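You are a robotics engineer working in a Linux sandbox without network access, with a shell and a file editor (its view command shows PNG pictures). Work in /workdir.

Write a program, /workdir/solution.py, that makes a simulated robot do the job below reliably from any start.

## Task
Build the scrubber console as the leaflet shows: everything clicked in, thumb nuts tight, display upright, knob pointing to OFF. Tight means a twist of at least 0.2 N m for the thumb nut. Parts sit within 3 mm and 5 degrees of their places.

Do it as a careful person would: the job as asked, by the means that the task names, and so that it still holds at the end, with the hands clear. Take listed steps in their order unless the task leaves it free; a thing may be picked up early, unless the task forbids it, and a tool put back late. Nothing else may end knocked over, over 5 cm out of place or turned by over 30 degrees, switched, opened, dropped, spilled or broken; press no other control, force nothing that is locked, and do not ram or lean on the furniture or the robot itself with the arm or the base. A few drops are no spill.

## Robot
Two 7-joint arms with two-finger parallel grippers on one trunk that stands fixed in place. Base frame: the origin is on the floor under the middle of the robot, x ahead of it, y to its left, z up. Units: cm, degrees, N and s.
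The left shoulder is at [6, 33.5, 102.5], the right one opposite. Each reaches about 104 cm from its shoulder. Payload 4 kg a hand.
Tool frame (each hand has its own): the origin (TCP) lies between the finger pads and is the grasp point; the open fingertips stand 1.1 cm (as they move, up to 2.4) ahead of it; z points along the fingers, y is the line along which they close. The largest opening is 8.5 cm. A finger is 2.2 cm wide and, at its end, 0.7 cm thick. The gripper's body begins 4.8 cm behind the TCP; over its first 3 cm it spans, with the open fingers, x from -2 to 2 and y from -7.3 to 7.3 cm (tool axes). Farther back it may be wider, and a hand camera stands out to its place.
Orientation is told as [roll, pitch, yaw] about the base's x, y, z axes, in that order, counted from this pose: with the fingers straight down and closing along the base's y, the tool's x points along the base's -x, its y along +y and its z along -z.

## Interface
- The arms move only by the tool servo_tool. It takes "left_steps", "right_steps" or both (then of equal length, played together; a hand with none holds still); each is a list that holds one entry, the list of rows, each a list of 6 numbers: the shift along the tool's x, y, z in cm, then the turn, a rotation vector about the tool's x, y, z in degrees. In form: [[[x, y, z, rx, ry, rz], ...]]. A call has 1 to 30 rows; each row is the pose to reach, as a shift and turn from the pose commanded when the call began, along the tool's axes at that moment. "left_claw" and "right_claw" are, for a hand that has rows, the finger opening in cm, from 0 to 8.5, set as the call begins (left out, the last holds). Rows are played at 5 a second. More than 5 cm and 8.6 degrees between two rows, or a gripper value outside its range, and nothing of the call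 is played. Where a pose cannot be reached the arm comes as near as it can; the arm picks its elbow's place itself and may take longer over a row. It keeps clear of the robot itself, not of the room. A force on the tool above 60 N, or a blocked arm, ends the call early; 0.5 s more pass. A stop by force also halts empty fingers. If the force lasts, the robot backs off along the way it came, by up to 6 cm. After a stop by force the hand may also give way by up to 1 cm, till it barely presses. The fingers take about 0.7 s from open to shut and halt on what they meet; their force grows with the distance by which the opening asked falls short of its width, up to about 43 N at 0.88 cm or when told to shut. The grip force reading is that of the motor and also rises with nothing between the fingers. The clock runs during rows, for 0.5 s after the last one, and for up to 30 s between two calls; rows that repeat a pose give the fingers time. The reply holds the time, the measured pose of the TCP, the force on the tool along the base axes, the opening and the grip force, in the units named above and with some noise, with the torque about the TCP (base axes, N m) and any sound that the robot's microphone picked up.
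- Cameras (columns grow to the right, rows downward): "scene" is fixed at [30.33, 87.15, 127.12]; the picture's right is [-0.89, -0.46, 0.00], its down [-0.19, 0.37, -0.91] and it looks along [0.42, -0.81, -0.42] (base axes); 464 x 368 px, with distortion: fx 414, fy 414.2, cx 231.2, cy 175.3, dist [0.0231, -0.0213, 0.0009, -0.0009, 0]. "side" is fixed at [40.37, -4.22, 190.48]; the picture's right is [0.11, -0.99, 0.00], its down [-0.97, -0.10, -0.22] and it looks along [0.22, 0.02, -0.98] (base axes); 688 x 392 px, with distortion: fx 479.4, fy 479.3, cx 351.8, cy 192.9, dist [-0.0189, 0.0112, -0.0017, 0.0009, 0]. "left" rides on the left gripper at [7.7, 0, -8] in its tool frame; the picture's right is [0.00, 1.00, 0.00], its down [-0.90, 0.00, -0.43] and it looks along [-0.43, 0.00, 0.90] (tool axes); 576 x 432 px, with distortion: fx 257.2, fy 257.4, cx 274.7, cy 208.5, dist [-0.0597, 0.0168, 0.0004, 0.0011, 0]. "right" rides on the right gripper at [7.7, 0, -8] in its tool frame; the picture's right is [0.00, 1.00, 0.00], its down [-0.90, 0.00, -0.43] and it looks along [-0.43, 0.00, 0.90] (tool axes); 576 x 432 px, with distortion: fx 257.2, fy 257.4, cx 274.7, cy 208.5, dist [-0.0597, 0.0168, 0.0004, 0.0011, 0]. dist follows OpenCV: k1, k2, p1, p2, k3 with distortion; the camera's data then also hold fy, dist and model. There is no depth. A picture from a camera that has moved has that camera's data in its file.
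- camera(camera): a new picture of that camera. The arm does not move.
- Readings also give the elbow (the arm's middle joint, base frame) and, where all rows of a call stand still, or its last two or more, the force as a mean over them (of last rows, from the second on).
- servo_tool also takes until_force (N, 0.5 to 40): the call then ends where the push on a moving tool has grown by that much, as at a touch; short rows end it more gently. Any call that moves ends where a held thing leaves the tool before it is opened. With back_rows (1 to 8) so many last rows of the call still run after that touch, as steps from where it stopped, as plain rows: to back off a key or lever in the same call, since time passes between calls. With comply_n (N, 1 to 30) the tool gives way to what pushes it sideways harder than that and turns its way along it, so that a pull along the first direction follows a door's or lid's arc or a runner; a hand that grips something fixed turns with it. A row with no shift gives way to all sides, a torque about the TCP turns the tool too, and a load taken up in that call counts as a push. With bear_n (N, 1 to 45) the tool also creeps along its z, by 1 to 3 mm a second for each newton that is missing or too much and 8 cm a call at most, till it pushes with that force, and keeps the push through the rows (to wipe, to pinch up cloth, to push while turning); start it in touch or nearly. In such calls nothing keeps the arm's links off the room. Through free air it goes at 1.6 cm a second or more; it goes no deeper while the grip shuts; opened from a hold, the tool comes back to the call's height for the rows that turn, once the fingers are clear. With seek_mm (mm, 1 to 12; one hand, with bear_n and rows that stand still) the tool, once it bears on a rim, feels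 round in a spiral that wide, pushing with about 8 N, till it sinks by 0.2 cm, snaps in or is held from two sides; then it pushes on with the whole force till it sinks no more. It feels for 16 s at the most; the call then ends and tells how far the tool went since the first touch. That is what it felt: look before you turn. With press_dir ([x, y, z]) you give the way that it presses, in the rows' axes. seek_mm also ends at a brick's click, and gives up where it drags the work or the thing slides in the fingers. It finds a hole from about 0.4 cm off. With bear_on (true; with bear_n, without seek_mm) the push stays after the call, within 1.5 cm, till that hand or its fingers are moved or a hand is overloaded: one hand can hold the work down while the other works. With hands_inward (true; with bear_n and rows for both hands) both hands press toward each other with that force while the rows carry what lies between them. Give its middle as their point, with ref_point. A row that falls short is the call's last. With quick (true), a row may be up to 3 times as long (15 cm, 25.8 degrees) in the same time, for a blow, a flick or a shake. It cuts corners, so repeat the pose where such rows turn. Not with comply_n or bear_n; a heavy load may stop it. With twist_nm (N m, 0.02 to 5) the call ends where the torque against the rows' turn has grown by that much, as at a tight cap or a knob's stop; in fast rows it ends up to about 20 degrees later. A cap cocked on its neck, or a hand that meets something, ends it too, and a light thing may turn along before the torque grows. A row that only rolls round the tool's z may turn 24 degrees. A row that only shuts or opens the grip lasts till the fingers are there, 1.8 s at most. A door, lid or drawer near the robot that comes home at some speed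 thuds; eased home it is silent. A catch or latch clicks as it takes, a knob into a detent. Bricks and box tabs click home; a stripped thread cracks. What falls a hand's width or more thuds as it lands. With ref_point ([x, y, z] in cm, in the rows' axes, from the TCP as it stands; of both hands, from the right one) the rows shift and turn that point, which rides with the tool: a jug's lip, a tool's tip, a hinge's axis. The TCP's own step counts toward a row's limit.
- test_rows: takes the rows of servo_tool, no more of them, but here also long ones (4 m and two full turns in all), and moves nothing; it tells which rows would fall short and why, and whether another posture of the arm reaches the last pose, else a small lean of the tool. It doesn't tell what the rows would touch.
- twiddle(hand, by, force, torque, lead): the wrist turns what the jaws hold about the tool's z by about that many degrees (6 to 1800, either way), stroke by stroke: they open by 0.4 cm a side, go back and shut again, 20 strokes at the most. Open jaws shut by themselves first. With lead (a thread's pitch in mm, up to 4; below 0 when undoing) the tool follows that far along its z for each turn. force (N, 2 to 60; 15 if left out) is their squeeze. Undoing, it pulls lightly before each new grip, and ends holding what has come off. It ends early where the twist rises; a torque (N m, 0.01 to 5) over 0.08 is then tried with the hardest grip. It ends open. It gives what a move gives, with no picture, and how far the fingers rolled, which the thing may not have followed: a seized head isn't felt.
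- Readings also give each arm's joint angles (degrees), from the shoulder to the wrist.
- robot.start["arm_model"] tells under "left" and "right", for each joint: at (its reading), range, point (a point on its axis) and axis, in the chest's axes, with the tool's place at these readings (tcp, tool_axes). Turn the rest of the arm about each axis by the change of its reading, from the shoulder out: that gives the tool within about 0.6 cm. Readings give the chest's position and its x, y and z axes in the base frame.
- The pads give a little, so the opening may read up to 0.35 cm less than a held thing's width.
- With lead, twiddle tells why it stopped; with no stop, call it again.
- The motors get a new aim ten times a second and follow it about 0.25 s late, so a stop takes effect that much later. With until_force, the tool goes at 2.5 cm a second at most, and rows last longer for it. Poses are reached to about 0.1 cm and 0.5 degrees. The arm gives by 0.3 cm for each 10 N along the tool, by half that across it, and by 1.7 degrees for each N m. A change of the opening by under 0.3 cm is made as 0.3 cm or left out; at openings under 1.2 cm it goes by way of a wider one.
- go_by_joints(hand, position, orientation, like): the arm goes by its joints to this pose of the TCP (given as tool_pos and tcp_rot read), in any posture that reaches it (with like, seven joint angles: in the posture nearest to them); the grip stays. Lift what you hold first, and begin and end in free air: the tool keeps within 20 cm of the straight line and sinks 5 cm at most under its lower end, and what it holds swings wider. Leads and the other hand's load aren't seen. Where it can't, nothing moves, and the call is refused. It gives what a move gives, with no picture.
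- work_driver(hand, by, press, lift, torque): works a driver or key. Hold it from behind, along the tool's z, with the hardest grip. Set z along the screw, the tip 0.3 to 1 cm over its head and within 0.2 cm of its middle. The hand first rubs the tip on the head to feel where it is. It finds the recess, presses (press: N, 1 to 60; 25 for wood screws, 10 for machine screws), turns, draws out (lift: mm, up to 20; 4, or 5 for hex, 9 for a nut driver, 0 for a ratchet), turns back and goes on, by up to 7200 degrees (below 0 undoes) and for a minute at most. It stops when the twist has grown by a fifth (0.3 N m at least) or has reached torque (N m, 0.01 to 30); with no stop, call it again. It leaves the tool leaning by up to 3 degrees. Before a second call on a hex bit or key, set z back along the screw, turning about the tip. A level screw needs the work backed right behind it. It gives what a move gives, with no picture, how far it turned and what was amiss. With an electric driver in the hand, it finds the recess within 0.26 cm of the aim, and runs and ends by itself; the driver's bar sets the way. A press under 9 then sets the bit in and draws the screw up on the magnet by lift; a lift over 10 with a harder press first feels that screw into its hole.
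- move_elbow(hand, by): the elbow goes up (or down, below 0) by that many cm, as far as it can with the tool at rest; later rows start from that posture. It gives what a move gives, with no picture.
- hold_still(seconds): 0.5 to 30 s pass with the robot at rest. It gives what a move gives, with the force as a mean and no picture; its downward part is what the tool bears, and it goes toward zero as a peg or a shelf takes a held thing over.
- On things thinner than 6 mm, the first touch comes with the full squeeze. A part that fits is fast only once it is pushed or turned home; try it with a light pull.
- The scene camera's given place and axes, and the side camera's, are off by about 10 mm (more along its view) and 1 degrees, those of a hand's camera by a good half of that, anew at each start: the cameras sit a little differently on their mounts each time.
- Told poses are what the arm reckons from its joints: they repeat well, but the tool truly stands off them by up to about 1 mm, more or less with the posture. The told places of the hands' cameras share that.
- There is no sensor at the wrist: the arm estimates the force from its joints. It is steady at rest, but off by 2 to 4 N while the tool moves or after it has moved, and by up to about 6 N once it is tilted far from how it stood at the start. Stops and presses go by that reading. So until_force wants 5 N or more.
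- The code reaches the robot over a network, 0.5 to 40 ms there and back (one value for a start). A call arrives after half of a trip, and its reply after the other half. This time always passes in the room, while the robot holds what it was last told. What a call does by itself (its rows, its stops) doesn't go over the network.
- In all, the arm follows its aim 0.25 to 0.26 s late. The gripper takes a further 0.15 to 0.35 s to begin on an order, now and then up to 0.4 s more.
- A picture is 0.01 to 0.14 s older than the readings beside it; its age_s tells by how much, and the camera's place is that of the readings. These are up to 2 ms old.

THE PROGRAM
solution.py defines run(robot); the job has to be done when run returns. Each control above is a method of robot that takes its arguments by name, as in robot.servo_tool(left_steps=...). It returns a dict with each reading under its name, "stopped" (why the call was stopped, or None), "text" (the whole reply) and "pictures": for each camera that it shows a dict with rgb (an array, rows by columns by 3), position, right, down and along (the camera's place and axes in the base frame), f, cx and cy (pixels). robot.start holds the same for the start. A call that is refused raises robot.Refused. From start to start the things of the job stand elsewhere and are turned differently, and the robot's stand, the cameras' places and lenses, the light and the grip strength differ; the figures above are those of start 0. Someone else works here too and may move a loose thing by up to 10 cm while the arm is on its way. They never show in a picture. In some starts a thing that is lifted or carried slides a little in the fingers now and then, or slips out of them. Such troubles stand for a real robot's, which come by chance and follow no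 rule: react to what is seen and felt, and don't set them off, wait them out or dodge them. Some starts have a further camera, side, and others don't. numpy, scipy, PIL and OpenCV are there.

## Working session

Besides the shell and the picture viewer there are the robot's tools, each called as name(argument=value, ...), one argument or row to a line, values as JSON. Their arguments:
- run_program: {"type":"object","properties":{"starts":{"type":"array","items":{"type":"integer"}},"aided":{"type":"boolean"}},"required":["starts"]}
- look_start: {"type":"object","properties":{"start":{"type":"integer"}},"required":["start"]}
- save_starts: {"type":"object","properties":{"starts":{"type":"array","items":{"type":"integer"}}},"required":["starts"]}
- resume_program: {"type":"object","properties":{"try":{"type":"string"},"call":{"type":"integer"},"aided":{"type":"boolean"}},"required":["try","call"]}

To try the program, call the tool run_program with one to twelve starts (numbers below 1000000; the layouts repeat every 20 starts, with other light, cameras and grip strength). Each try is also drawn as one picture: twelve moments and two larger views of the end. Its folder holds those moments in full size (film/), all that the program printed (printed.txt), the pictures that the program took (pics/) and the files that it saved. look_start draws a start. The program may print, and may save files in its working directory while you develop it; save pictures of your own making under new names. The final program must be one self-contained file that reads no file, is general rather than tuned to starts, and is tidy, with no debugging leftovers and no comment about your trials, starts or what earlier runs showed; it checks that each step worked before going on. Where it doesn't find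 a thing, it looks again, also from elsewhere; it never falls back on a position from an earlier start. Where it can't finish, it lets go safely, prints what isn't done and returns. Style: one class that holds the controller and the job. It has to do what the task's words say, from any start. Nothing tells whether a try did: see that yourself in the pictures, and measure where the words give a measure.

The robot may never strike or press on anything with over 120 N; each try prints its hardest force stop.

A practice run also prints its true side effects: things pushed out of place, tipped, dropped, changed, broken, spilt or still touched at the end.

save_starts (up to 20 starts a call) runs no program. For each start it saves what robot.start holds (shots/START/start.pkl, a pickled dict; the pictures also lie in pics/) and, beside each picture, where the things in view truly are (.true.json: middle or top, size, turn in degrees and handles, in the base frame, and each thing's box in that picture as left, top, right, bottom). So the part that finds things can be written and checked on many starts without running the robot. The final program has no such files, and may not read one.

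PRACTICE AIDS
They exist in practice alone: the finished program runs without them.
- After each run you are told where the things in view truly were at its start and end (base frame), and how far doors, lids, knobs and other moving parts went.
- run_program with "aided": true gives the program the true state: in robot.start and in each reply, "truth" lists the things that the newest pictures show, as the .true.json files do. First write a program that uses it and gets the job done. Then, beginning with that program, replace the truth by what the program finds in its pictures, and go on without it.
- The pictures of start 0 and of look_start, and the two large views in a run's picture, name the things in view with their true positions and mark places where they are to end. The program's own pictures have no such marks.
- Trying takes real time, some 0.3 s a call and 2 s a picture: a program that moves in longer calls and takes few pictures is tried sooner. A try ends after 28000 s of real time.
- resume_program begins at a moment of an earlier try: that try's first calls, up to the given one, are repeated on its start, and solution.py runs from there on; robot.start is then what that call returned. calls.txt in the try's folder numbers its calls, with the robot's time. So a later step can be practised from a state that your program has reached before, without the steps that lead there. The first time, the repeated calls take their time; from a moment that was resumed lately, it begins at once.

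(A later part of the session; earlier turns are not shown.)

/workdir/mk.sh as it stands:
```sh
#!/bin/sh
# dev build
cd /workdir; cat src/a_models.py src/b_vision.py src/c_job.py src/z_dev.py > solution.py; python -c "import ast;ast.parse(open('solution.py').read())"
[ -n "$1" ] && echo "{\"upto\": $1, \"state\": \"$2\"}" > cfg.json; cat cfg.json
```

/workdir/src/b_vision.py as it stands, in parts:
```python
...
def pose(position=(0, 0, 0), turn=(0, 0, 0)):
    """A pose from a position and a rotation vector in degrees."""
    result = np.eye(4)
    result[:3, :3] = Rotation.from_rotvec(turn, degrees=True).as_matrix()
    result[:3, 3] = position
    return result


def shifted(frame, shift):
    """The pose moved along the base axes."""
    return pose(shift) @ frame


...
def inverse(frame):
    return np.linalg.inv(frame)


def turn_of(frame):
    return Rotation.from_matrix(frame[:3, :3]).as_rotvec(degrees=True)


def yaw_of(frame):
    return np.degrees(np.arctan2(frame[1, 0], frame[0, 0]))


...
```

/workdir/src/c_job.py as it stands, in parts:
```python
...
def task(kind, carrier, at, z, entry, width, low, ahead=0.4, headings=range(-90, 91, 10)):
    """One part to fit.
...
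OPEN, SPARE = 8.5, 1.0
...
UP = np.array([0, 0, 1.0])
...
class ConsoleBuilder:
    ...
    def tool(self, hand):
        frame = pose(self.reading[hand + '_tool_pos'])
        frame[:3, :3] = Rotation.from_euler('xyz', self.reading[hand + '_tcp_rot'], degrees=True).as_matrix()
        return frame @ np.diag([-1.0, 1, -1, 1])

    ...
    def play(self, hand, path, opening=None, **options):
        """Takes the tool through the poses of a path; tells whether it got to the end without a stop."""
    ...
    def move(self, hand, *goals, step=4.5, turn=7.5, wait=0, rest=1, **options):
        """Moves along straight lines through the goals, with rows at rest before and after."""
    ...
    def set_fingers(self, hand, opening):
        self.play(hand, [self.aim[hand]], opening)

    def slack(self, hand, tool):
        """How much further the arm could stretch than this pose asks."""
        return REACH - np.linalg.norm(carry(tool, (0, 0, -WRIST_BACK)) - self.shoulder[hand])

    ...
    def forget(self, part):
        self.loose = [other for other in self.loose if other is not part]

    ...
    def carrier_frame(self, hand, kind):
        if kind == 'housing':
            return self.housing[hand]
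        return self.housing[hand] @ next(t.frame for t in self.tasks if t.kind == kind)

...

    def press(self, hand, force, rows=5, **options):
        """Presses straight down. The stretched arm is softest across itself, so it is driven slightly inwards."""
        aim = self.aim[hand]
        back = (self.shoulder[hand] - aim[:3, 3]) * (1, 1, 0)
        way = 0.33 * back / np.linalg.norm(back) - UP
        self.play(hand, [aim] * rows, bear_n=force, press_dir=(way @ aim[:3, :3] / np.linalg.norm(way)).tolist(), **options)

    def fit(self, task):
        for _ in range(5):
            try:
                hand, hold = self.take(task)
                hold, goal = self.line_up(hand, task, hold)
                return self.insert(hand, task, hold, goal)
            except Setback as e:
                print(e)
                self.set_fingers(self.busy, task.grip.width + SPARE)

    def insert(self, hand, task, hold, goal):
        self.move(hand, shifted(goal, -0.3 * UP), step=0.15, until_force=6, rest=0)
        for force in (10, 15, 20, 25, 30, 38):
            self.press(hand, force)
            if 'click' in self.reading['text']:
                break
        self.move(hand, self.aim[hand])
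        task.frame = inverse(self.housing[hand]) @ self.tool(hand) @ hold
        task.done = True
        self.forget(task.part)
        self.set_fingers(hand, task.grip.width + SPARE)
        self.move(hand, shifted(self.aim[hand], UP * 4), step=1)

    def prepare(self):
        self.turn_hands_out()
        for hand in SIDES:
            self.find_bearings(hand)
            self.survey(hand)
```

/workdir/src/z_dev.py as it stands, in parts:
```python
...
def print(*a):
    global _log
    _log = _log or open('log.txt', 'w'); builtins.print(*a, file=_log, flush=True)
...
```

```bash
cd /workdir && cat > lg.sh <<'EOF'
#!/bin/sh
# compact log: lg.sh run [from-pattern]
sed -n "/${2:-=====}/,\$p" /workdir/runs/$1/log.txt | python -c "
import sys,re
for l in sys.stdin:
    l=l.rstrip()
    if l.startswith('      rel'): sys.stdout.write(' | '+re.sub(r' +',' ',l.strip())); continue
    l=re.sub(r'M\[[^]]*\] ','',l) if '$M'=='' else l
    l=re.sub(r\"[{}',]\",'',l); l=re.sub(r' +',' ',l)
    sys.stdout.write('\n'+l[:${W:-200}])
print()"
EOF
chmod +x lg.sh; ./lg.sh 015_start1 | grep -E "=====|bear|until_force: 6|sight|stop|the " | cut -c1-210
```

```text
===== board
sight board part [75.99 0.12 78.69] yaw -89.7 lean 0.7 moved [-0.03 0.05 -0. ] seat [76.05 0.01 75.97] yaw -89.8 lean 0.0 off [ 0.02 -0.03 -0.01] shares [0.83 0.97]
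sight board part [76.06 0.02 77.64] yaw -89.8 lean 0.4 moved [-0.01 -0.02 0.01] seat [76.06 -0. 75.99] yaw -89.8 lean 0.0 off [ 0.02 -0.04 0.01] shares [0.83 0.88]
 #46 92.6 r 13r until_force: 6 -> [75.62 -0.03 79.6] F[1.0 -0.2 0.0] w3.41 [stopped in row 13 : force] | rel [-0.02 0.02 -0.03] [0.01 0.45 0.06]
 #47 94.1 r 5r bear_n: 10 -> [75.57 -0.03 79.59] F[3.1 0.6 7.3] w3.41 | rel [-0.02 -0.03 -0.04] [0.01 0.45 0.06]
 #48 95.7 r 5r bear_n: 15 -> [75.54 -0.04 79.51] F[3.6 -0.7 12.0] w3.41 | rel [-0.01 -0.03 -0.11] [ 0.51 0.54 -0. ]
 #49 97.2 r 5r bear_n: 20 -> [75.52 -0.04 79.49] F[4.8 -0.3 17.6] w3.41 | rel [-0.01 -0.01 -0.13] [1.11 0.54 0. ]
 #50 98.7 r 5r bear_n: 25 -> [75.5 -0.04 79.47] F[2.8 -1.0 23.5] w3.41 | rel [-0.01 0. -0.14] [1.61 0.54 0. ]
 #51 100.3 r 5r bear_n: 30 -> [75.52 -0.05 79.44] F[3.2 -0.7 28.6] w3.41 | rel [-0.01 0.05 -0.17] [2.11 0.63 0.04]
 #52 102.3 r 5r bear_n: 38 -> [75.47 -0.09 79.42] F[0.1 -1.2 0.1] w3.41 [stopped in row 5 : the arm was blocked] | rel [ 0.03 0.06 -0.18] [ 3.01 0.71 -0.01]
===== relay
sight relay part [78.41 5.42 78.71] yaw -90.1 lean 3.1 moved [0.07 0. 0. ] seat [78.09 5.42 76.53] yaw -90.0 lean 3.2 off [-0.16 0.02 0.01] shares [0.35 0.55]
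sight relay part [78.11 5.41 77.63] yaw -90.1 lean 3.0 moved [-0.02 0. -0. ] seat [78.11 5.41 76.52] yaw -90.2 lean 3.2 off [-0.14 0.02 -0.01] shares [0.42 0.52]
 #68 128.8 l 10r until_force: 6 -> [77.76 5.32 80.69] F[-0.7 -0.7 1.5] w2.81 [stopped in row 9 : force] | rel [0.06 0.09 0.51] [-0.13 -0.13 0.12]
 #69 130.3 l 5r bear_n: 10 -> [77.71 5.37 80.6] F[0.3 -1.5 7.6] w2.81 | rel [0.02 0.07 0.42] [ 0.47 -0.32 0.17]
 #70 131.9 l 5r bear_n: 15 -> [77.69 5.35 80.44] F[0.3 -1.3 13.7] w2.81 | rel [0.05 0.09 0.27] [ 1.17 -0.42 0.05]
 #71 133.4 l 5r bear_n: 20 -> [77.64 5.37 80.34] F[0.9 -1.4 19.0] w2.81 | rel [0.05 0.06 0.17] [ 1.57 -0.61 0.1 ]
 #72 135.0 l 5r bear_n: 25 -> [77.59 5.42 80.06] F[2.7 -2.3 23.6] w2.81 [heard: snap] | rel [ 0.01 -0. -0.1 ] [ 1.67 -0.7 0.07]
 #73 136.5 l 5r bear_n: 30 -> [77.6 5.42 79.98] F[5.3 -2.5 28.0] w2.81 | rel [ 0.02 0.04 -0.18] [ 2.27 -0.89 0.12]
 #74 138.6 l 5r bear_n: 38 -> [77.63 5.42 79.85] F[0.5 -1.2 2.0] w2.81 [stopped in row 5 : the arm was blocked] | rel [ 0.03 0.13 -0.3 ] [ 3.27 -1.08 0.06]
===== relay
sight relay part [74.19 5.43 78.43] yaw -90.1 lean 3.4 moved [ 0.04 -0. -0. ] seat [73.73 5.42 76.29] yaw -89.5 lean 3.2 off [-0.33 0.02 -0.01] shares [0.47 0.68]
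sight relay part [73.81 5.46 77.39] yaw -89.4 lean 2.9 moved [0.06 0. 0. ] seat [73.85 5.4 76.28] yaw -89.6 lean 3.2 off [-0.21 -0. -0.01] shares [0.47 0.49]
 #89 160.7 l 10r until_force: 6 -> [73.55 5.38 80.68] F[0.3 -0.3 2.1] w2.81 [stopped in row 7 : force] | rel [0. 0.17 0.76] [-0.11 -0.01 0.09]
 #90 162.2 l 5r bear_n: 10 -> [73.49 5.38 80.6] F[0.7 -1.1 8.1] w2.81 | rel [0.02 0.14 0.69] [ 0.49 -0.29 0.11]
 #91 163.8 l 5r bear_n: 15 -> [73.47 5.39 80.53] F[0.9 -1.6 14.4] w2.81 | rel [0.02 0.15 0.62] [ 0.99 -0.48 0.06]
 #92 165.3 l 5r bear_n: 20 -> [73.45 5.39 80.39] F[1.9 -1.3 19.2] w2.81 | rel [0.03 0.15 0.49] [ 1.39 -0.48 -0.04]
 #93 166.9 l 5r bear_n: 25 -> [73.42 5.4 80.32] F[2.3 -1.1 24.5] w2.81 | rel [0.02 0.15 0.42] [ 1.89 -0.58 -0.16]
 #94 168.4 l 5r bear_n: 30 -> [73.44 5.41 80.04] F[5.8 -3.1 27.6] w2.81 [heard: snap] | rel [0.04 0.16 0.14] [ 1.99 -0.95 -0.08]
 #95 170.4 l 5r bear_n: 38 -> [73.51 5.41 79.85] F[2.4 -1.4 1.8] w2.81 [stopped in row 5 : the arm was blocked] | rel [ 0.05 0.27 -0.05] [ 2.79 -1.03 -0.01]
===== yellow fuse
sight yellow fuse part [73.08 -4.93 78.2 ] yaw -90.0 lean 3.3 moved [0.01 0.08 0. ] seat [72.85 -4.83 76.13] yaw -90.4 lean 3.2 off [-0.2 0.17 0.02] shares [0.84 0.67]
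sight yellow fuse part [72.93 -4.75 77.2 ] yaw -90.5 lean 3.4 moved [-0.01 0.01 -0. ] seat [72.87 -4.83 76.14] yaw -90.5 lean 3.2 off [-0.18 0.16 0.03] shares [0.85 0.63]
 #110 192.5 l 10r until_force: 6 -> [72.19 -5.02 80.67] F[1.5 1.1 2.6] w2.21 [stopped in row 7 : force] | rel [0.04 0.15 0.89] [ 0.26 0.15 -0.06]
 #111 194.1 l 5r bear_n: 10 -> [72.07 -4.97 80.54] F[3.4 -0.2 7.0] w2.21 | rel [0.01 0.06 0.77] [ 0.86 -0.21 -0.12]
 #112 195.6 l 5r bear_n: 15 -> [72.06 -4.98 80.39] F[3.7 -0.7 12.1] w2.21 | rel [0.04 0.07 0.63] [ 1.26 -0.4 -0.2 ]
 #113 197.1 l 5r bear_n: 20 -> [72.03 -4.95 79.99] F[5.1 -1.7 16.9] w2.21 [heard: snap] | rel [0.02 0.03 0.23] [ 1.56 -0.57 -0.18]
 #114 198.7 l 5r bear_n: 25 -> [72.0 -4.93 79.98] F[5.6 -2.2 22.9] w2.21 | rel [0.02 0.04 0.23] [ 2.06 -0.84 -0.2 ]
 #115 200.2 l 5r bear_n: 30 -> [71.94 -4.91 79.98] F[5.2 -1.8 29.3] w2.21 | rel [0.01 0. 0.24] [ 2.46 -1.01 -0.18]
 #116 202.2 l 5r bear_n: 38 -> [71.9 -4.91 80.0] F[2.3 0.1 3.0] w2.21 [stopped in row 5 : the arm was blocked] | rel [0.02 0.01 0.27] [ 3.16 -1.19 -0.16]
===== red fuse
sight red fuse part [76.18 -4.98 78.49] yaw -90.0 lean 3.0 moved [-0.02 0.05 -0. ] seat [75.98 -4.84 76.28] yaw -90.4 lean 3.2 off [-0.17 0.17 0. ] shares [0.81 0.71]
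sight red fuse part [75.97 -4.87 77.35] yaw -90.5 lean 2.9 moved [-0. 0. -0.] seat [76.03 -4.84 76.29] yaw -90.3 lean 3.2 off [-0.11 0.16 0. ] shares [0.86 0.63]
 #131 226.9 l 10r until_force: 6 -> [75.45 -5.02 80.83] F[0.4 0.4 0.8] w2.21 [stopped in row 7 : force] | rel [0.06 0.05 0.78] [-0.24 -0.09 -0.11]
 #132 228.5 l 5r bear_n: 10 -> [75.4 -5.02 80.67] F[1.5 0.1 8.4] w2.21 | rel [0.08 0.03 0.63] [ 0.45 -0.37 -0.11]
 #133 230.0 l 5r bear_n: 15 -> [75.34 -4.98 80.49] F[4.0 -0.6 12.1] w2.21 | rel [0.07 0. 0.46] [ 1.05 -0.75 -0.24]
 #134 231.6 l 5r bear_n: 20 -> [75.28 -4.97 80.12] F[4.9 -1.5 16.1] w2.21 [heard: snap] | rel [ 0.08 -0.06 0.1 ] [ 1.35 -1.02 -0.25]
 #135 233.1 l 5r bear_n: 25 -> [75.25 -4.96 80.11] F[5.1 -1.4 23.7] w2.21 | rel [ 0.08 -0.05 0.09] [ 1.95 -1.2 -0.21]
 #136 235.2 l 5r bear_n: 30 -> [75.21 -4.93 80.13] F[1.4 0.5 1.5] w2.21 [stopped in row 5 : the arm was blocked] | rel [ 0.06 -0.06 0.12] [ 2.35 -1.29 -0.15]
 #137 236.7 l 5r bear_n: 38 -> [75.13 -4.9 80.1] F[1.0 0.2 26.3] w2.21 | rel [ 0.08 -0.02 0.11] [ 4.15 -2.01 -0.25]
===== green fuse
sight green fuse part [79.36 -4.87 78.55] yaw -89.9 lean 2.9 moved [-0. 0.09 -0. ] seat [79.01 -4.95 76.44] yaw -90.2 lean 3.2 off [-0.23 0.07 -0.01] shares [0.75 0.7 ]
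sight green fuse part [79.04 -4.93 77.57] yaw -89.9 lean 3.2 moved [-0.04 0.01 -0. ] seat [79. -4.92 76.44] yaw -90.1 lean 3.2 off [-0.23 0.1 -0.01] shares [0.9 0.64]
 #152 260.1 l 10r until_force: 6 -> [78.35 -5.08 80.74] F[0.1 -0.8 1.5] w2.21 [stopped in row 10 : force] | rel [0. 0.1 0.59] [0.22 0.21 0.2 ]
 #153 261.6 l 5r bear_n: 10 -> [78.29 -5.07 80.64] F[1.3 -1.1 8.1] w2.21 | rel [0.01 0.08 0.5 ] [ 0.92 -0.06 0.19]
 #154 263.1 l 5r bear_n: 15 -> [78.27 -5.06 80.44] F[1.7 -1.7 13.4] w2.21 | rel [0.02 0.09 0.3 ] [ 1.42 -0.24 0.11]
 #155 264.7 l 5r bear_n: 20 -> [78.21 -4.97 80.08] F[4.6 -2.0 16.0] w2.21 [heard: snap] | rel [-0.04 0.01 -0.06] [ 1.43 -0.7 -0.1 ]
 #156 266.2 l 5r bear_n: 25 -> [78.18 -4.96 80.08] F[4.6 -2.2 23.4] w2.21 | rel [-0.03 0.01 -0.05] [ 1.93 -0.87 -0.08]
 #157 268.3 l 5r bear_n: 30 -> [78.14 -4.97 80.09] F[0.7 -1.4 2.3] w2.21 [stopped in row 5 : the arm was blocked] | rel [-0.02 0. -0.03] [ 2.43 -0.96 -0.12]
 #158 269.8 l 5r bear_n: 38 -> [78.08 -4.92 80.05] F[0.1 1.3 27.8] w2.21 | rel [-0.03 0.06 -0.05] [ 4.23 -1.55 -0.12]
===== fascia
sight fascia part [76.01 0.05 83.08] yaw -90.2 lean 0.4 moved [-0.03 -0. -0.02] seat [76.03 0.04 79.92] yaw -90.1 lean 0.0 off [-0. 0. 0.] shares [0.86 0. ]
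sight fascia part [76.08 0.01 82.01] yaw -90.2 lean 0.5 moved [ 0. 0.02 -0.01] seat [76.03 0.04 79.92] yaw -90.1 lean 0.0 off [-0. 0. 0.] shares [0.88 0. ]
 #173 296.6 l 16r until_force: 6 -> [75.99 -0.05 83.31] F[1.2 -0.3 4.1] w4.15 | rel [0.01 0.01 0.05] [-0.08 -0.11 -0.11]
 #174 298.1 l 5r bear_n: 10 -> [75.98 -0.05 83.31] F[1.4 -0.1 8.1] w4.15 | rel [0.02 0.03 0.05] [ 0.32 -0.21 -0.24]
 #175 299.7 l 5r bear_n: 15 -> [75.97 -0.05 83.31] F[3.5 -1.1 11.4] w4.15 | rel [0.02 0.04 0.05] [ 0.62 -0.21 -0.24]
 #176 301.2 l 5r bear_n: 20 -> [75.95 -0.05 83.31] F[3.7 -1.6 16.3] w4.15 | rel [0.03 0.04 0.05] [ 1.02 -0.3 -0.18]
 #177 302.8 l 5r bear_n: 25 -> [75.94 -0.04 83.3] F[4.2 -1.7 21.1] w4.15 | rel [0.03 0.05 0.04] [ 1.42 -0.58 -0.28]
 #178 304.3 l 5r bear_n: 30 -> [75.98 -0.03 83.16] F[6.8 -3.0 24.6] w4.13 | rel [ 0.04 0.13 -0.1 ] [ 2.02 -0.86 -0.29]
 #179 306.3 l 5r bear_n: 38 -> [75.92 -0.0 83.13] F[1.3 -0.6 2.7] w4.15 [stopped in row 5 : the arm was blocked] | rel [-0. 0.1 -0.12] [ 2.52 -0.67 -0.12]
```

```bash
cd /workdir && ./lg.sh 015_start9 | grep -E "=====|^plan|click|left the|^the |thud|claw: 0" | cut -c1-170; ./lg.sh 015_start9 | grep -A22 -m1 "===== relay" | grep -E "bear|sight|until"
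```

```text
===== board
plan board [ 80.06 -31.78 74. ] yaw -114.0 lean 0.0 right head -24 tilt 16 room 9.00 0.1s
 #45 88.4 r 1r claw: 0.0 -> [79.72 -31.86 77.54] F[-1.4 -1.6 -0.1] w3.41
===== relay
plan relay [55.48 10.92 74. ] yaw -48.0 lean 0.0 right head 42 tilt 24 room 7.29 0.3s
 #66 121.6 r 1r claw: 0.0 -> [55.11 10.53 77.72] F[-0.2 -1.1 -0.9] w2.81
===== relay
plan relay [60.54 20.91 74. ] yaw -96.0 lean 0.0 left head -6 tilt 16 room 2.26 0.4s
 #88 159.8 l 1r claw: 0.0 -> [60.33 20.9 77.62] F[0.7 -0.1 1.0] w2.81
===== yellow fuse
plan yellow fuse [58.24 27.39 74. ] yaw -96.0 lean 0.0 left head -6 tilt 20 room 2.01 0.2s
 #115 202.1 l 1r claw: 0.0 -> [57.98 27.5 77.67] F[0.3 1.7 1.3] w2.21
===== red fuse
plan red fuse [54.72 36.72 74. ] yaw -84.0 lean 0.0 left head 6 tilt 20 room 6.83 0.2s
 #136 234.8 l 1r claw: 0.0 -> [54.33 36.43 77.64] F[0.2 0.3 1.0] w2.21
 #138 238.8 l 17r -> [70.34 4.98 87.96] F[-0.7 1.0 0.0] w0.0 [stopped in row 11 : the held thing left the tool]
the left hand was stopped on its way: stopped in row 11 (left hand): the held thing left the tool; the commanded pose is now the measured one
plan red fuse [54.66 36.58 74. ] yaw -74.0 lean 0.0 left head 16 tilt 20 room 6.29 0.2s
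plan red fuse [63.99 12.05 74. ] yaw -48.0 lean 0.0 left head 42 tilt 40 room -0.10 0.4s
plan red fuse [64.01 12.04 74. ] yaw -48.0 lean 0.0 left head 42 tilt 40 room -0.10 0.3s
the red fuse is not found
the red fuse is not found
the red fuse is not found
the red fuse is not found
===== green fuse
plan green fuse [53.17 24.34 74. ] yaw -60.0 lean 0.0 right head 30 tilt 16 room 9.00 0.2s
 #237 438.6 r 1r claw: 0.0 -> [53.1 24.18 77.79] F[0.5 -2.9 -0.8] w2.21
===== fascia
plan fascia [74.61 31.3 74. ] yaw -84.0 lean 0.0 left head -14 tilt 16 room 9.00 2.0s
 #259 477.8 l 1r claw: 0.0 -> [74.51 31.23 77.29] F[-0.6 0.4 0.9] w4.16
 #65 120.4 r 8r until_force: 8 -> [55.12 10.53 77.61] F[-0.3 -1.3 -0.9] w3.85
sight relay part [78.26 5.32 78.74] yaw -90.1 lean 3.1 moved [ 0.14 -0. 0.01] seat [78.02 5.35 76.63] yaw -89.8 lean 2.8 off [-0.09 0.04 0.01] shares [0.53 0.69]
sight relay part [78.02 5.39 77.7 ] yaw -90.1 lean 3.1 moved [-0.04 -0. -0. ] seat [78.01 5.34 76.64] yaw -89.7 lean 2.8 off [-0.1 0.03 0.02] shares [0.38 0.6 ]
 #73 131.5 r 10r until_force: 6 -> [77.33 5.33 80.95] F[2.0 0.2 -1.9] w2.81 [stopped in row 9 : force] | rel [-0.08 0.15 0.62] [ 0.06 0.15 -0.06]
 #74 133.1 r 5r bear_n: 10 -> [77.22 5.32 80.8] F[3.4 1.1 7.6] w2.81 | rel [-0.1 0.1 0.48] [1.06 0.6 0.06]
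 #75 134.6 r 5r bear_n: 15 -> [77.2 5.29 80.64] F[3.6 1.0 12.4] w2.81 | rel [-0.09 0.11 0.33] [ 1.56 0.94 -0.06]
 #76 136.1 r 5r bear_n: 20 -> [77.17 5.27 80.59] F[3.9 1.3 17.3] w2.81 | rel [-0.08 0.11 0.29] [ 2.07 1.19 -0.12]
 #77 137.7 r 5r bear_n: 25 -> [77.13 5.25 80.56] F[3.4 0.3 24.0] w2.81 | rel [-0.08 0.1 0.27] [ 2.67 1.45 -0.08]
 #78 139.7 r 5r bear_n: 30 -> [77.08 5.24 80.56] F[0.8 -1.2 -0.4] w2.81 [stopped in row 5 : the arm was blocked] | rel [-0.08 0.09 0.28] [ 3.27 1.53 -0.02]
 #79 141.2 r 5r bear_n: 38 -> [77.03 5.2 80.54] F[1.6 -1.6 24.5] w2.81 | rel [-0.1 0.15 0.3 ] [ 4.99 2.53 -0.04]Traceback (most recent call last):
  File "<string>", line 8, in <module>
    sys.stdout.write('\n'+l[:200])
    ~~~~~~~~~~~~~~~~^^^^^^^^^^^^^^
BrokenPipeError: [Errno 32] Broken pipe
```

```bash
cd /workdir
python - <<'EOF'
s=open('src/c_job.py').read()
a=s.index("    def press("); b=s.index("    def fit(")
s=s[:a]+'''    def push(self, hand):
        return self.reading[hand + '_ft_force'][2]

    def snapped(self):
        return 'snap' in self.reading['text'] or 'click' in self.reading['text']

    def press(self, hand, goal, most):
        """Presses straight down, step by step, till a snap is heard; tells whether it was.

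        The stretched arm bends under the load, so it is driven a little inwards and turned against that.
        """
        back = (self.shoulder[hand] - goal[:3, 3]) * (1, 1, 0)
        back /= np.linalg.norm(back)
        heard = self.snapped()
        for _ in range(10):
            more = min(7, most + 1 - self.push(hand))
            if heard or more < 2:
                break
            turn = turn_of(goal @ inverse(self.tool(hand))) + 0.09 * more * np.cross(back, UP)
            aim = pose(turn=turn) @ self.aim[hand]
            aim[:3, 3] = self.aim[hand][:3, 3] + 0.08 * more * (0.24 * back - UP)
            going = self.move(hand, aim, step=0.2, rest=1)
            heard = self.snapped()
            if not going:
                break
        return heard

    def ease_off(self, hand, goal):
        """Takes the load off without moving the tool."""
        self.move(hand, shifted(goal, UP * (self.tool(hand)[2, 3] - goal[2, 3])), step=0.6)

'''+s[b:]
a=s.index("    def insert("); b=s.index("    def prepare(")
s=s[:a]+'''    def insert(self, hand, task, hold, goal):
        if task.kind == 'nut':
            return self.screw_on(hand, task, hold, goal)
        self.move(hand, shifted(goal, -0.4 * UP), step=0.15, until_force=6, rest=0)
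        heard = self.press(hand, goal, 8 if task.carrier == 'housing' else 32)
        self.ease_off(hand, goal)
        self.finish(hand, task, goal @ hold)

    def finish(self, hand, task, frame):
        seat = self.carrier_frame(hand, task.carrier) @ task.seat
        task.frame = inverse(self.housing[hand]) @ seat
        task.done = True
        self.forget(task.part)
        self.set_fingers(hand, task.grip.width + SPARE)
        self.move(hand, shifted(self.aim[hand], UP * 4), step=1)

    def screw_on(self, hand, task, hold, goal):
        self.move(hand, shifted(goal, 0.3 * UP), step=0.1, until_force=5, rest=0)
        self.press(hand, goal, 5)
        axis = pose((goal @ hold)[:3, 3])
        def turned(tool, angle):
            return axis @ pose(turn=(0, 0, angle)) @ inverse(axis) @ tool
        def sweep(a, b, n):
            return [turned(self.aim[hand], t) for t in np.linspace(0, b - a, n + 1)[1:]]
        here = yaw_of(self.aim[hand])
        ok = [h for h in range(-90, 91, 5) if self.slack(hand, turned(self.aim[hand], h - here)) > 0]
        print('range', here, min(ok), max(ok))
        for i in range(14):
            path = sweep(yaw_of(self.aim[hand]), min(ok), int((yaw_of(self.aim[hand]) - min(ok)) / 7.5) + 1)
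            going = self.play(hand, path + path[-1:], twist_nm=0.45)
            if not going:
                break
            self.aim[hand] = self.aim[hand]
            self.move(hand, shifted(self.aim[hand], UP * (self.tool(hand)[2, 3] - self.aim[hand][2, 3])), opening=3.5, rest=3)
            path = sweep(yaw_of(self.aim[hand]), max(ok), int((max(ok) - yaw_of(self.aim[hand])) / 7.5) + 1)
            self.play(hand, path + path[-1:])
            self.set_fingers(hand, 2.5)
        self.finish(hand, task, goal @ hold)

'''+s[b:]
open('src/c_job.py','w').write(s)
EOF
grep STATE runs/015_start1/log.txt | tr '\n' ' '; ./mk.sh 9 015_start1/state_34.pkl
```

```text
STATE 34 STATE 55 STATE 77 STATE 98 STATE 119 STATE 140 STATE 161 STATE 182 {"upto": 9, "state": "015_start1/state_34.pkl"}
```

resume_program(
  try="015_start1",
  call=34,
)

```text
start 1: the program ran to its end; ended at 413 s after 197 calls; force stops 0; side effects: none; picture: runs/016_start1/film.png
truly, at the start (base frame, cm): relay board middle [84.8, -27.2, 75.2], turned -82.0 degrees; console fascia middle [78.6, 34.2, 75.0], turned -112.0 degrees; plug-in relay middle [60.0, 12.4, 75.3], turned -81.0 degrees; plug-in relay middle [59.7, 18.3, 75.3], turned -96.0 degrees; cartridge fuse middle [56.7, 27.0, 75.2], turned -74.0 degrees; cartridge fuse middle [61.2, 41.9, 75.2], turned -92.0 degrees; cartridge fuse middle [55.6, 22.6, 75.2], turned -83.0 degrees; thumb nut middle [74.0, -28.7, 74.7], turned -85.0 degrees; thumb nut middle [73.7, -21.1, 74.7], turned -102.0 degrees; push button middle [54.4, -28.2, 75.2], turned -121.0 degrees; push button middle [64.1, -25.6, 75.2], turned -107.0 degrees; push button middle [57.9, -38.0, 75.2], turned -65.0 degrees; signal lens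 middle [54.9, -13.8, 75.3], turned -65.0 degrees; signal lens middle [62.3, -18.6, 75.3], turned -99.0 degrees; stop button middle [66.2, -37.1, 76.0], turned -94.0 degrees; hour display middle [56.7, 3.2, 75.0], turned -112.0 degrees
truly, at the end (base frame, cm): relay board middle [75.9, 0.0, 77.1], turned -90.0 degrees; console fascia middle [75.9, 0.0, 81.0], turned -90.0 degrees; plug-in relay middle [78.0, 5.4, 77.7], turned -90.0 degrees; cartridge fuse middle [79.0, -5.0, 77.6], turned -90.0 degrees; cartridge fuse middle [75.9, -5.0, 77.6], turned -90.0 degrees; cartridge fuse middle [72.8, -5.0, 77.6], turned -90.0 degrees; thumb nut middle [76.8, 11.3, 81.9], turned -38.0 degrees; thumb nut middle [76.7, -11.3, 81.9], turned 17.0 degrees; push button middle [54.4, -28.2, 75.2], turned -121.0 degrees; push button middle [64.1, -25.6, 75.2], turned -107.0 degrees; push button middle [57.9, -38.0, 75.2], turned -65.0 degrees; signal lens middle [54.9, -13.8, 75.3], turned -65.0 degrees; signal lens middle [62.3, -18.6, 75.3], turned -99.0 degrees; stop button middle [66.2, -37.1, 76.0], turned -94.0 degrees; hour display middle [56.7, 3.2, 75.0], turned -112.0 degrees; water knob middle [61.7, -44.8, 74.9], turned -29.0 degrees
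```

```bash
cd /workdir && ./lg.sh 016_start1 | sed -n '/===== relay/,/===== relay/p' | sed -n '9,22p'| cut -c1-200; ./lg.sh 016_start1 | grep -E "snap|blocked" | cut -c1-200; M=1 ./lg.sh 016_start1 "===== nut" | cut -c1-200
```

```text
 #60 117.0 l 12r -> [78.08 5.53 82.5] F[0.0 -0.1 0.5] w2.81
sight relay part [78.17 5.46 78.75] yaw -90.1 lean 0.2 moved [-0.08 -0. 0. ] seat [78.11 5.47 76.49] yaw -90.0 lean 0.0 off [-0.03 0.03 -0.04] shares [0.41 0.7 ]
 #62 118.7 l 5r -> [78.05 5.56 81.36] F[-0.4 -0.2 1.1] w2.81 | rel [-0.03 0.03 1.12] [ 0.19 -0.01 -0.04]
sight relay part [78.27 5.5 77.61] yaw -90.0 lean 0.3 moved [0.13 0. 0. ] seat [78.08 5.45 76.51] yaw -89.9 lean 0.0 off [-0.06 0.01 -0.01] shares [0.45 0.71]
 #64 120.0 l 3r -> [77.96 5.6 81.36] F[-0.2 -0.8 1.1] w2.81 | rel [-0.09 0.09 1.1 ] [ 0.26 0. -0.08]
 #65 122.4 l 10r until_force: 6 -> [77.98 5.48 80.76] F[-1.8 -0.9 2.1] w2.81 [stopped in row 9 : force] | rel [0.04 0.12 0.5 ] [ 0.46 -0.19 -0.14]
 #66 123.7 l 4r -> [78.0 5.45 80.72] F[2.1 -3.6 6.4] w2.81 | rel [0.04 0.09 0.46] [-0.44 0.29 0.3 ]
 #67 125.0 l 4r -> [78.0 5.45 80.65] F[0.3 -3.5 11.6] w2.81 | rel [0.07 0.08 0.39] [-0.54 -0.09 -0.21]
 #68 126.4 l 4r -> [77.97 5.43 80.53] F[-1.4 -2.9 15.2] w2.81 | rel [0.06 0.08 0.27] [-0.04 0.29 0.2 ]
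 #69 127.7 l 4r -> [77.95 5.47 80.44] F[-0.1 -3.1 19.8] w2.81 | rel [0.05 0.06 0.18] [-0.04 -0.09 0.09]
 #70 129.1 l 4r -> [77.99 5.45 80.1] F[1.5 -2.3 22.0] w2.81 [heard: snap] | rel [ 0.05 0.06 -0.16] [-0.64 0.19 0.07]
 #71 130.6 l 5r -> [77.87 5.44 80.12] F[1.9 -2.2 3.5] w2.81 | rel [ 0.06 -0.02 -0.14] [-0.14 0.19 -0.03]
 #72 131.7 l 1r claw: 3.8 -> [77.75 5.64 80.03] F[-0.5 -0.3 1.3] w3.77 | rel [-0.16 -0.18 -0.23] [-0.64 0.48 0.05]
 #73 133.5 l 6r -> [77.82 5.6 84.02] F[1.3 -0.2 1.0] w3.77
 #70 129.1 l 4r -> [77.99 5.45 80.1] F[1.5 -2.3 22.0] w2.81 [heard: snap] | rel [ 0.05 0.06 -0.16] [-0.64 0.19 0.07]
 #90 158.2 l 4r -> [73.56 5.41 80.07] F[1.6 -1.6 22.5] w2.81 [heard: snap] | rel [ 0.02 0.14 -0.12] [0.17 0.27 0.03]
 #109 186.6 l 4r -> [72.28 -5.01 80.17] F[1.1 -0.4 16.3] w2.21 [heard: snap] | rel [ 0.01 0. -0.16] [-0.2 0.17 -0.03]
 #128 217.1 l 4r -> [75.27 -5.0 80.06] F[3.2 -0.1 16.3] w2.21 [heard: snap] | rel [-0. 0.05 -0.16] [-0.07 0.19 -0.22]
 #148 253.8 r 4r -> [78.67 -4.94 80.13] F[2.6 0.0 16.3] w2.21 [heard: snap] | rel [-0.01 0.01 -0.22] [-0.15 -0.28 0.12]

===== nut
plan nut [ 74.04 -28.63 74. ] yaw -90.1 lean 0.0 right head -0 tilt 28 room 3.24 1.5s
 #170 297.0 l 16r -> [49.94 45.1 99.93] F[0.2 -1.1 0.6] M[0.4 -0.07 -0.18] w5.21
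 #171 300.7 r 12r claw: 8.5 -> [73.47 -28.6 82.58] F[0.6 -0.3 0.0] M[0.13 -0.04 -0.01] w8.47
 #173 303.0 r 4r claw: 3.7 -> [73.4 -28.59 79.16] F[0.1 -0.1 1.2] M[0.11 0.03 -0.13] w3.67
 #174 305.0 r 7r until_force: 8 -> [73.43 -28.64 77.0] F[1.8 1.2 1.3] M[-0.12 0.32 -0.16] w3.67
 #175 306.1 r 1r claw: 0.0 -> [73.46 -28.61 77.1] F[0.5 0.4 0.2] M[-0.03 0.03 -0.07] w2.69
 #176 307.3 r 3r -> [73.5 -28.64 78.56] F[2.2 0.4 -1.7] M[0.08 0.09 -0.07] w2.69
 #177 310.8 r 15r -> [76.3 11.21 86.2] F[0.2 2.0 -0.9] M[-0.18 -0.07 -0.25] w2.69
sight nut part [76.75 11.48 83.1 ] yaw -60.0 lean 0.4 moved [-0.07 0.03 -0. ] seat [76.76 11.3 80.64] yaw -89.8 lean 0.0 off [-0.04 -0.04 0.06] shares [0.63 0.94]
 #179 312.5 r 5r -> [76.33 11.08 85.23] F[-1.2 2.1 -0.2] M[-0.28 -0.27 -0.29] w2.69 | rel [-0.02 -0. 1.49] [-0.28 0.04 29.74]
sight nut part [76.81 11.39 82.12] yaw -60.1 lean 0.3 moved [ 0.05 0.06 -0. ] seat [76.77 11.32 80.63] yaw -89.8 lean 0.0 off [-0.03 -0.02 0.05] shares [0.61 0.96]
 #181 313.8 r 3r -> [76.3 11.01 85.21] F[1.1 2.3 1.0] M[-0.38 0.1 -0.21] w2.69 | rel [0. 0.02 1.47] [-0.22 0.09 29.71]
 #182 316.2 r 11r until_force: 5 -> [76.34 11.05 84.28] F[1.3 0.1 -0.6] M[-0.12 0.1 -0.12] w2.69 [stopped in row 9 : force] | rel [-0.03 0.06 0.54] [-0.19 0. 29.66]
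 #183 317.5 r 4r -> [76.32 11.05 84.28] F[3.8 1.4 3.2] M[0.04 0.08 -0.1] w2.69 | rel [-0.03 0.05 0.55] [ 0.02 -0.03 29.71]
 #184 318.7 r 3r -> [76.32 11.05 84.28] F[2.8 0.9 5.1] M[-0.01 0.07 -0.13] w2.69 | rel [-0.03 0.06 0.55] [ 0.14 -0.09 29.67]
range 30.05675279448502 0 65
 #185 320.4 r 6r twist_nm: 0.45 -> [76.26 11.3 84.3] F[5.9 0.1 3.9] M[0.12 -0.08 -0.12] w2.69 | rel [0.01 0.07 0.56] [-0.19 -0.04 -0.49]
 #186 321.8 r 4r claw: 3.5 -> [75.96 11.27 84.32] F[0.3 1.0 0.3] M[-0.21 -0.02 -0.34] w3.55 | rel [ 0.04 -0.26 0.58] [-0.79 -0.13 -0.43]
 #187 324.3 r 10r -> [76.43 10.7 84.39] F[-0.2 0.8 -1.8] M[0.0 -0.35 -0.2] w3.55 | rel [ 0.12 -0.12 0.65] [-0.58 -0.63 64.82]
 #188 325.4 r 1r claw: 2.5 -> [76.44 10.68 84.38] F[0.1 0.9 -0.9] M[-0.07 -0.32 -0.15] w2.69 | rel [ 0.14 -0.11 0.64] [-0.58 -0.63 64.82]
 #189 328.0 r 10r twist_nm: 0.45 -> [76.03 11.28 84.38] F[2.2 -0.9 1.2] M[0.15 0.17 -0.09] w2.69 | rel [ 0.03 -0.2 0.64] [-0.89 -0.13 -0.23]
 #190 329.7 r 4r claw: 3.5 -> [76.02 11.29 84.46] F[1.6 -1.0 0.2] M[0.15 0.13 -0.07] w3.53 | rel [ 0.02 -0.21 0.72] [-0.89 -0.13 -0.23]
 #191 332.3 r 10r -> [76.43 10.63 84.41] F[0.9 0.6 -1.3] M[-0.09 -0.03 -0.24] w3.53 | rel [ 0.2 -0.11 0.67] [-0.56 -0.85 64.73]
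 #192 333.3 r 1r claw: 2.5 -> [76.43 10.63 84.4] F[0.8 0.1 -1.5] M[-0.07 0.05 -0.19] w2.69 | rel [ 0.21 -0.12 0.66] [-0.76 -0.75 64.62]
 #193 336.2 r 10r twist_nm: 0.45 -> [76.01 11.23 84.38] F[1.1 0.1 -0.3] M[0.11 0.02 -0.05] w2.69 | rel [ 0.08 -0.21 0.64] [-0.79 -0.04 -0.59]
 #194 337.8 r 4r claw: 3.5 -> [76.01 11.23 84.4] F[1.1 0.0 -0.4] M[0.11 0.0 -0.04] w3.48 | rel [ 0.08 -0.21 0.66] [-0.79 -0.04 -0.59]
 #195 340.3 r 10r -> [76.45 10.7 84.39] F[-0.2 0.4 0.2] M[-0.24 -0.05 -0.16] w3.48 | rel [ 0.12 -0.1 0.65] [-0.59 -0.42 64.61]
 #196 341.7 r 1r claw: 2.5 -> [76.47 10.66 84.5] F[4.4 -0.3 -2.1] M[-0.03 0.08 -0.04] w2.69 | rel [ 0.15 -0.07 0.76] [-0.45 -0.44 64.57]
 #197 344.2 r 10r twist_nm: 0.45 -> [76.11 11.24 84.49] F[2.6 -1.4 1.0] M[0.28 -0.16 -0.01] w2.69 | rel [ 0.06 -0.1 0.75] [-0.59 0.05 -0.44]
 #198 345.5 r 4r claw: 3.5 -> [76.01 11.28 84.6] F[0.7 0.4 -2.0] M[0.01 -0.32 -0.24] w3.48 | rel [ 0.02 -0.2 0.86] [-0.59 0.05 -0.44]
 #199 348.1 r 10r -> [76.4 10.65 84.56] F[0.8 0.2 -3.1] M[-0.01 -0.26 -0.11] w3.48 | rel [ 0.18 -0.15 0.82] [-0.81 -0.67 64.57]
 #200 349.4 r 1r claw: 2.5 -> [76.45 10.63 84.57] F[1.5 1.5 -2.7] M[-0.2 -0.41 -0.25] w2.69 | rel [ 0.2 -0.09 0.83] [-0.62 -0.77 64.37]
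 #201 352.0 r 10r twist_nm: 0.45 -> [76.07 11.25 84.57] F[3.4 -1.9 -0.8] M[0.26 -0.12 -0.05] w2.69 | rel [ 0.06 -0.14 0.83] [-0.59 -0.04 -0.39]
 #202 353.7 r 4r claw: 3.5 -> [75.98 11.28 84.65] F[0.5 -1.1 -2.7] M[0.2 -0.26 -0.07] w3.48 | rel [ 0.03 -0.23 0.91] [-0.59 -0.04 -0.39]
 #203 356.2 r 10r -> [76.47 10.59 84.7] F[-0.1 -0.6 -2.1] M[0.16 -0.17 0.19] w3.48 | rel [ 0.23 -0.07 0.96] [-0.49 -0.58 64.62]
 #204 357.4 r 1r claw: 2.5 -> [76.44 10.59 84.7] F[3.0 0.0 -1.5] M[0.0 0.13 0.25] w2.69 | rel [ 0.23 -0.1 0.96] [-0.44 -0.65 64.47]
 #205 359.7 r 10r twist_nm: 0.45 -> [76.03 11.25 84.76] F[1.5 -0.8 -0.9] M[-0.09 0.02 0.03] w3.36 [stopped in row 10 : the held thing left the tool] | rel [ 0.05 -0.18 1.02] [-0.49 0.05 -0.14]
 #206 360.8 r 1r claw: 3.7 -> [76.03 11.24 84.73] F[1.8 -0.4 -1.0] M[-0.09 0.06 0.0] w3.67 | rel [ 0.06 -0.18 0.99] [-0.49 0.05 -0.04]
 #207 362.5 r 6r -> [76.05 11.29 88.76] F[0.4 -1.4 -0.2] M[0.18 -0.05 0.01] w3.67
STATE 207
===== nut
plan nut [ 73.6 -20.99 74. ] yaw -90.1 lean 0.0 right head 10 tilt 16 room 2.12 3.5s
 #208 369.8 r 13r claw: 8.5 -> [73.56 -21.02 82.5] F[2.1 -0.3 -1.0] M[0.16 0.1 -0.11] w8.52
 #210 371.6 r 4r claw: 3.7 -> [73.66 -21.11 79.12] F[0.4 -0.6 0.9] M[0.01 0.0 -0.08] w3.67
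 #211 373.6 r 7r until_force: 8 -> [73.71 -21.07 77.01] F[1.7 -0.3 0.5] M[0.11 0.19 0.01] w3.67
 #212 374.7 r 1r claw: 0.0 -> [73.71 -21.08 77.03] F[1.6 -0.4 0.7] M[0.12 0.18 0.0] w2.69
 #213 376.2 r 4r -> [73.68 -21.09 78.53] F[2.5 1.0 -3.6] M[-0.17 0.07 -0.17] w2.69
 #214 378.3 r 8r -> [76.86 -11.22 86.09] F[0.0 0.7 0.2] M[-0.14 -0.13 -0.01] w2.69
sight nut part [ 76.91 -11.22 83.06] yaw -80.2 lean 0.3 moved [ 0.05 -0. -0. ] seat [ 76.71 -11.31 80.67] yaw -89.8 lean 0.0 off [-0.16 -0.05 0.1 ] shares [0.64 0.95]
 #216 380.0 r 5r -> [76.69 -11.27 85.07] F[1.0 1.4 -0.3] M[-0.2 -0.05 -0.17] w2.69 | rel [-0.02 0.03 1.36] [-0.06 -0.11 9.57]
sight nut part [ 76.71 -11.28 82.04] yaw -80.3 lean 0.1 moved [-0.03 0.01 -0. ] seat [ 76.73 -11.33 80.68] yaw -89.8 lean 0.0 off [-0.14 -0.07 0.1 ] shares [0.58 0.95]
 #218 381.3 r 3r -> [76.7 -11.28 85.09] F[1.0 1.3 -0.1] M[-0.2 -0.04 -0.16] w2.69 | rel [-0.03 -0. 1.38] [-0.06 -0.11 9.57]
 #219 384.2 r 12r until_force: 5 -> [76.79 -11.3 84.24] F[0.2 0.1 3.5] M[-0.15 -0.35 -0.02] w2.69 | rel [-0.01 0.09 0.53] [ 0.06 -0.17 9.54]
 #220 385.3 r 3r -> [76.79 -11.3 84.24] F[0.8 2.7 4.4] M[-0.46 -0.31 -0.08] w2.69 | rel [-0.02 0.09 0.53] [ 0.04 -0.08 9.97]
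range 20.11822709708428 -50 80
 #221 388.2 r 11r twist_nm: 0.45 -> [76.76 -11.38 84.21] F[1.1 -1.6 4.9] M[0.06 0.14 -0.18] w2.69 | rel [0.07 0.04 0.5 ] [ 0. 0.23 -59.95]
 #222 389.5 r 4r claw: 3.5 -> [76.72 -11.25 84.19] F[0.9 -1.3 -1.5] M[0.23 0.09 -0.2] w3.55 | rel [-0.06 -0. 0.48] [ 0. 0.23 -59.95]
 #223 393.9 r 19r -> [76.77 -11.46 84.23] F[0.0 0.7 -0.9] M[-0.08 -0.17 -0.02] w3.55 | rel [0.12 0.05 0.52] [-0.3 0.01 69.75]
 #224 395.2 r 1r claw: 2.5 -> [76.72 -11.41 84.2] F[1.0 0.8 -0.5] M[-0.14 -0.12 -0.05] w2.69 | rel [0.07 0. 0.49] [-0.23 -0.06 69.62]
 #225 399.6 r 19r twist_nm: 0.45 -> [76.69 -11.27 84.17] F[0.5 -0.2 -0.2] M[-0.06 0.11 -0.17] w2.69 | rel [-0.04 -0.03 0.46] [ -0.03 0.13 -60.18]
 #226 401.1 r 4r claw: 3.5 -> [76.69 -11.27 84.17] F[0.9 0.2 -0.1] M[-0.01 0.13 -0.17] w3.53 | rel [-0.04 -0.03 0.46] [ -0.03 0.13 -60.18]
 #227 405.5 r 19r -> [76.72 -11.46 84.21] F[1.1 -1.0 -1.5] M[0.26 0.07 -0.27] w3.53 | rel [0.13 0. 0.5 ] [-0.31 -0.14 69.92]
 #228 406.9 r 1r claw: 2.5 -> [76.71 -11.45 84.09] F[0.6 0.4 -1.5] M[0.06 -0.03 -0.3] w2.69 | rel [ 0.12 -0.01 0.38] [-0.31 -0.14 69.92]
 #229 410.0 r 19r twist_nm: 0.45 -> [76.62 -11.38 84.09] F[-1.0 -1.2 -0.8] M[0.19 -0.34 0.07] w2.69 [stopped in row 8 : the torque grew by the amount asked] | rel [ 0.06 -0.09 0.38] [-0.09 -0.02 17.79
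 #230 411.1 r 1r claw: 3.7 -> [76.63 -11.38 84.12] F[0.6 -1.3 -0.5] M[0.23 -0.21 0.09] w3.67 | rel [ 0.06 -0.08 0.41] [-0.09 -0.02 17.79]
 #231 412.9 r 6r -> [76.6 -11.39 88.11] F[0.2 0.2 -2.1] M[0.08 -0.24 -0.1] w3.67
STATE 231
```

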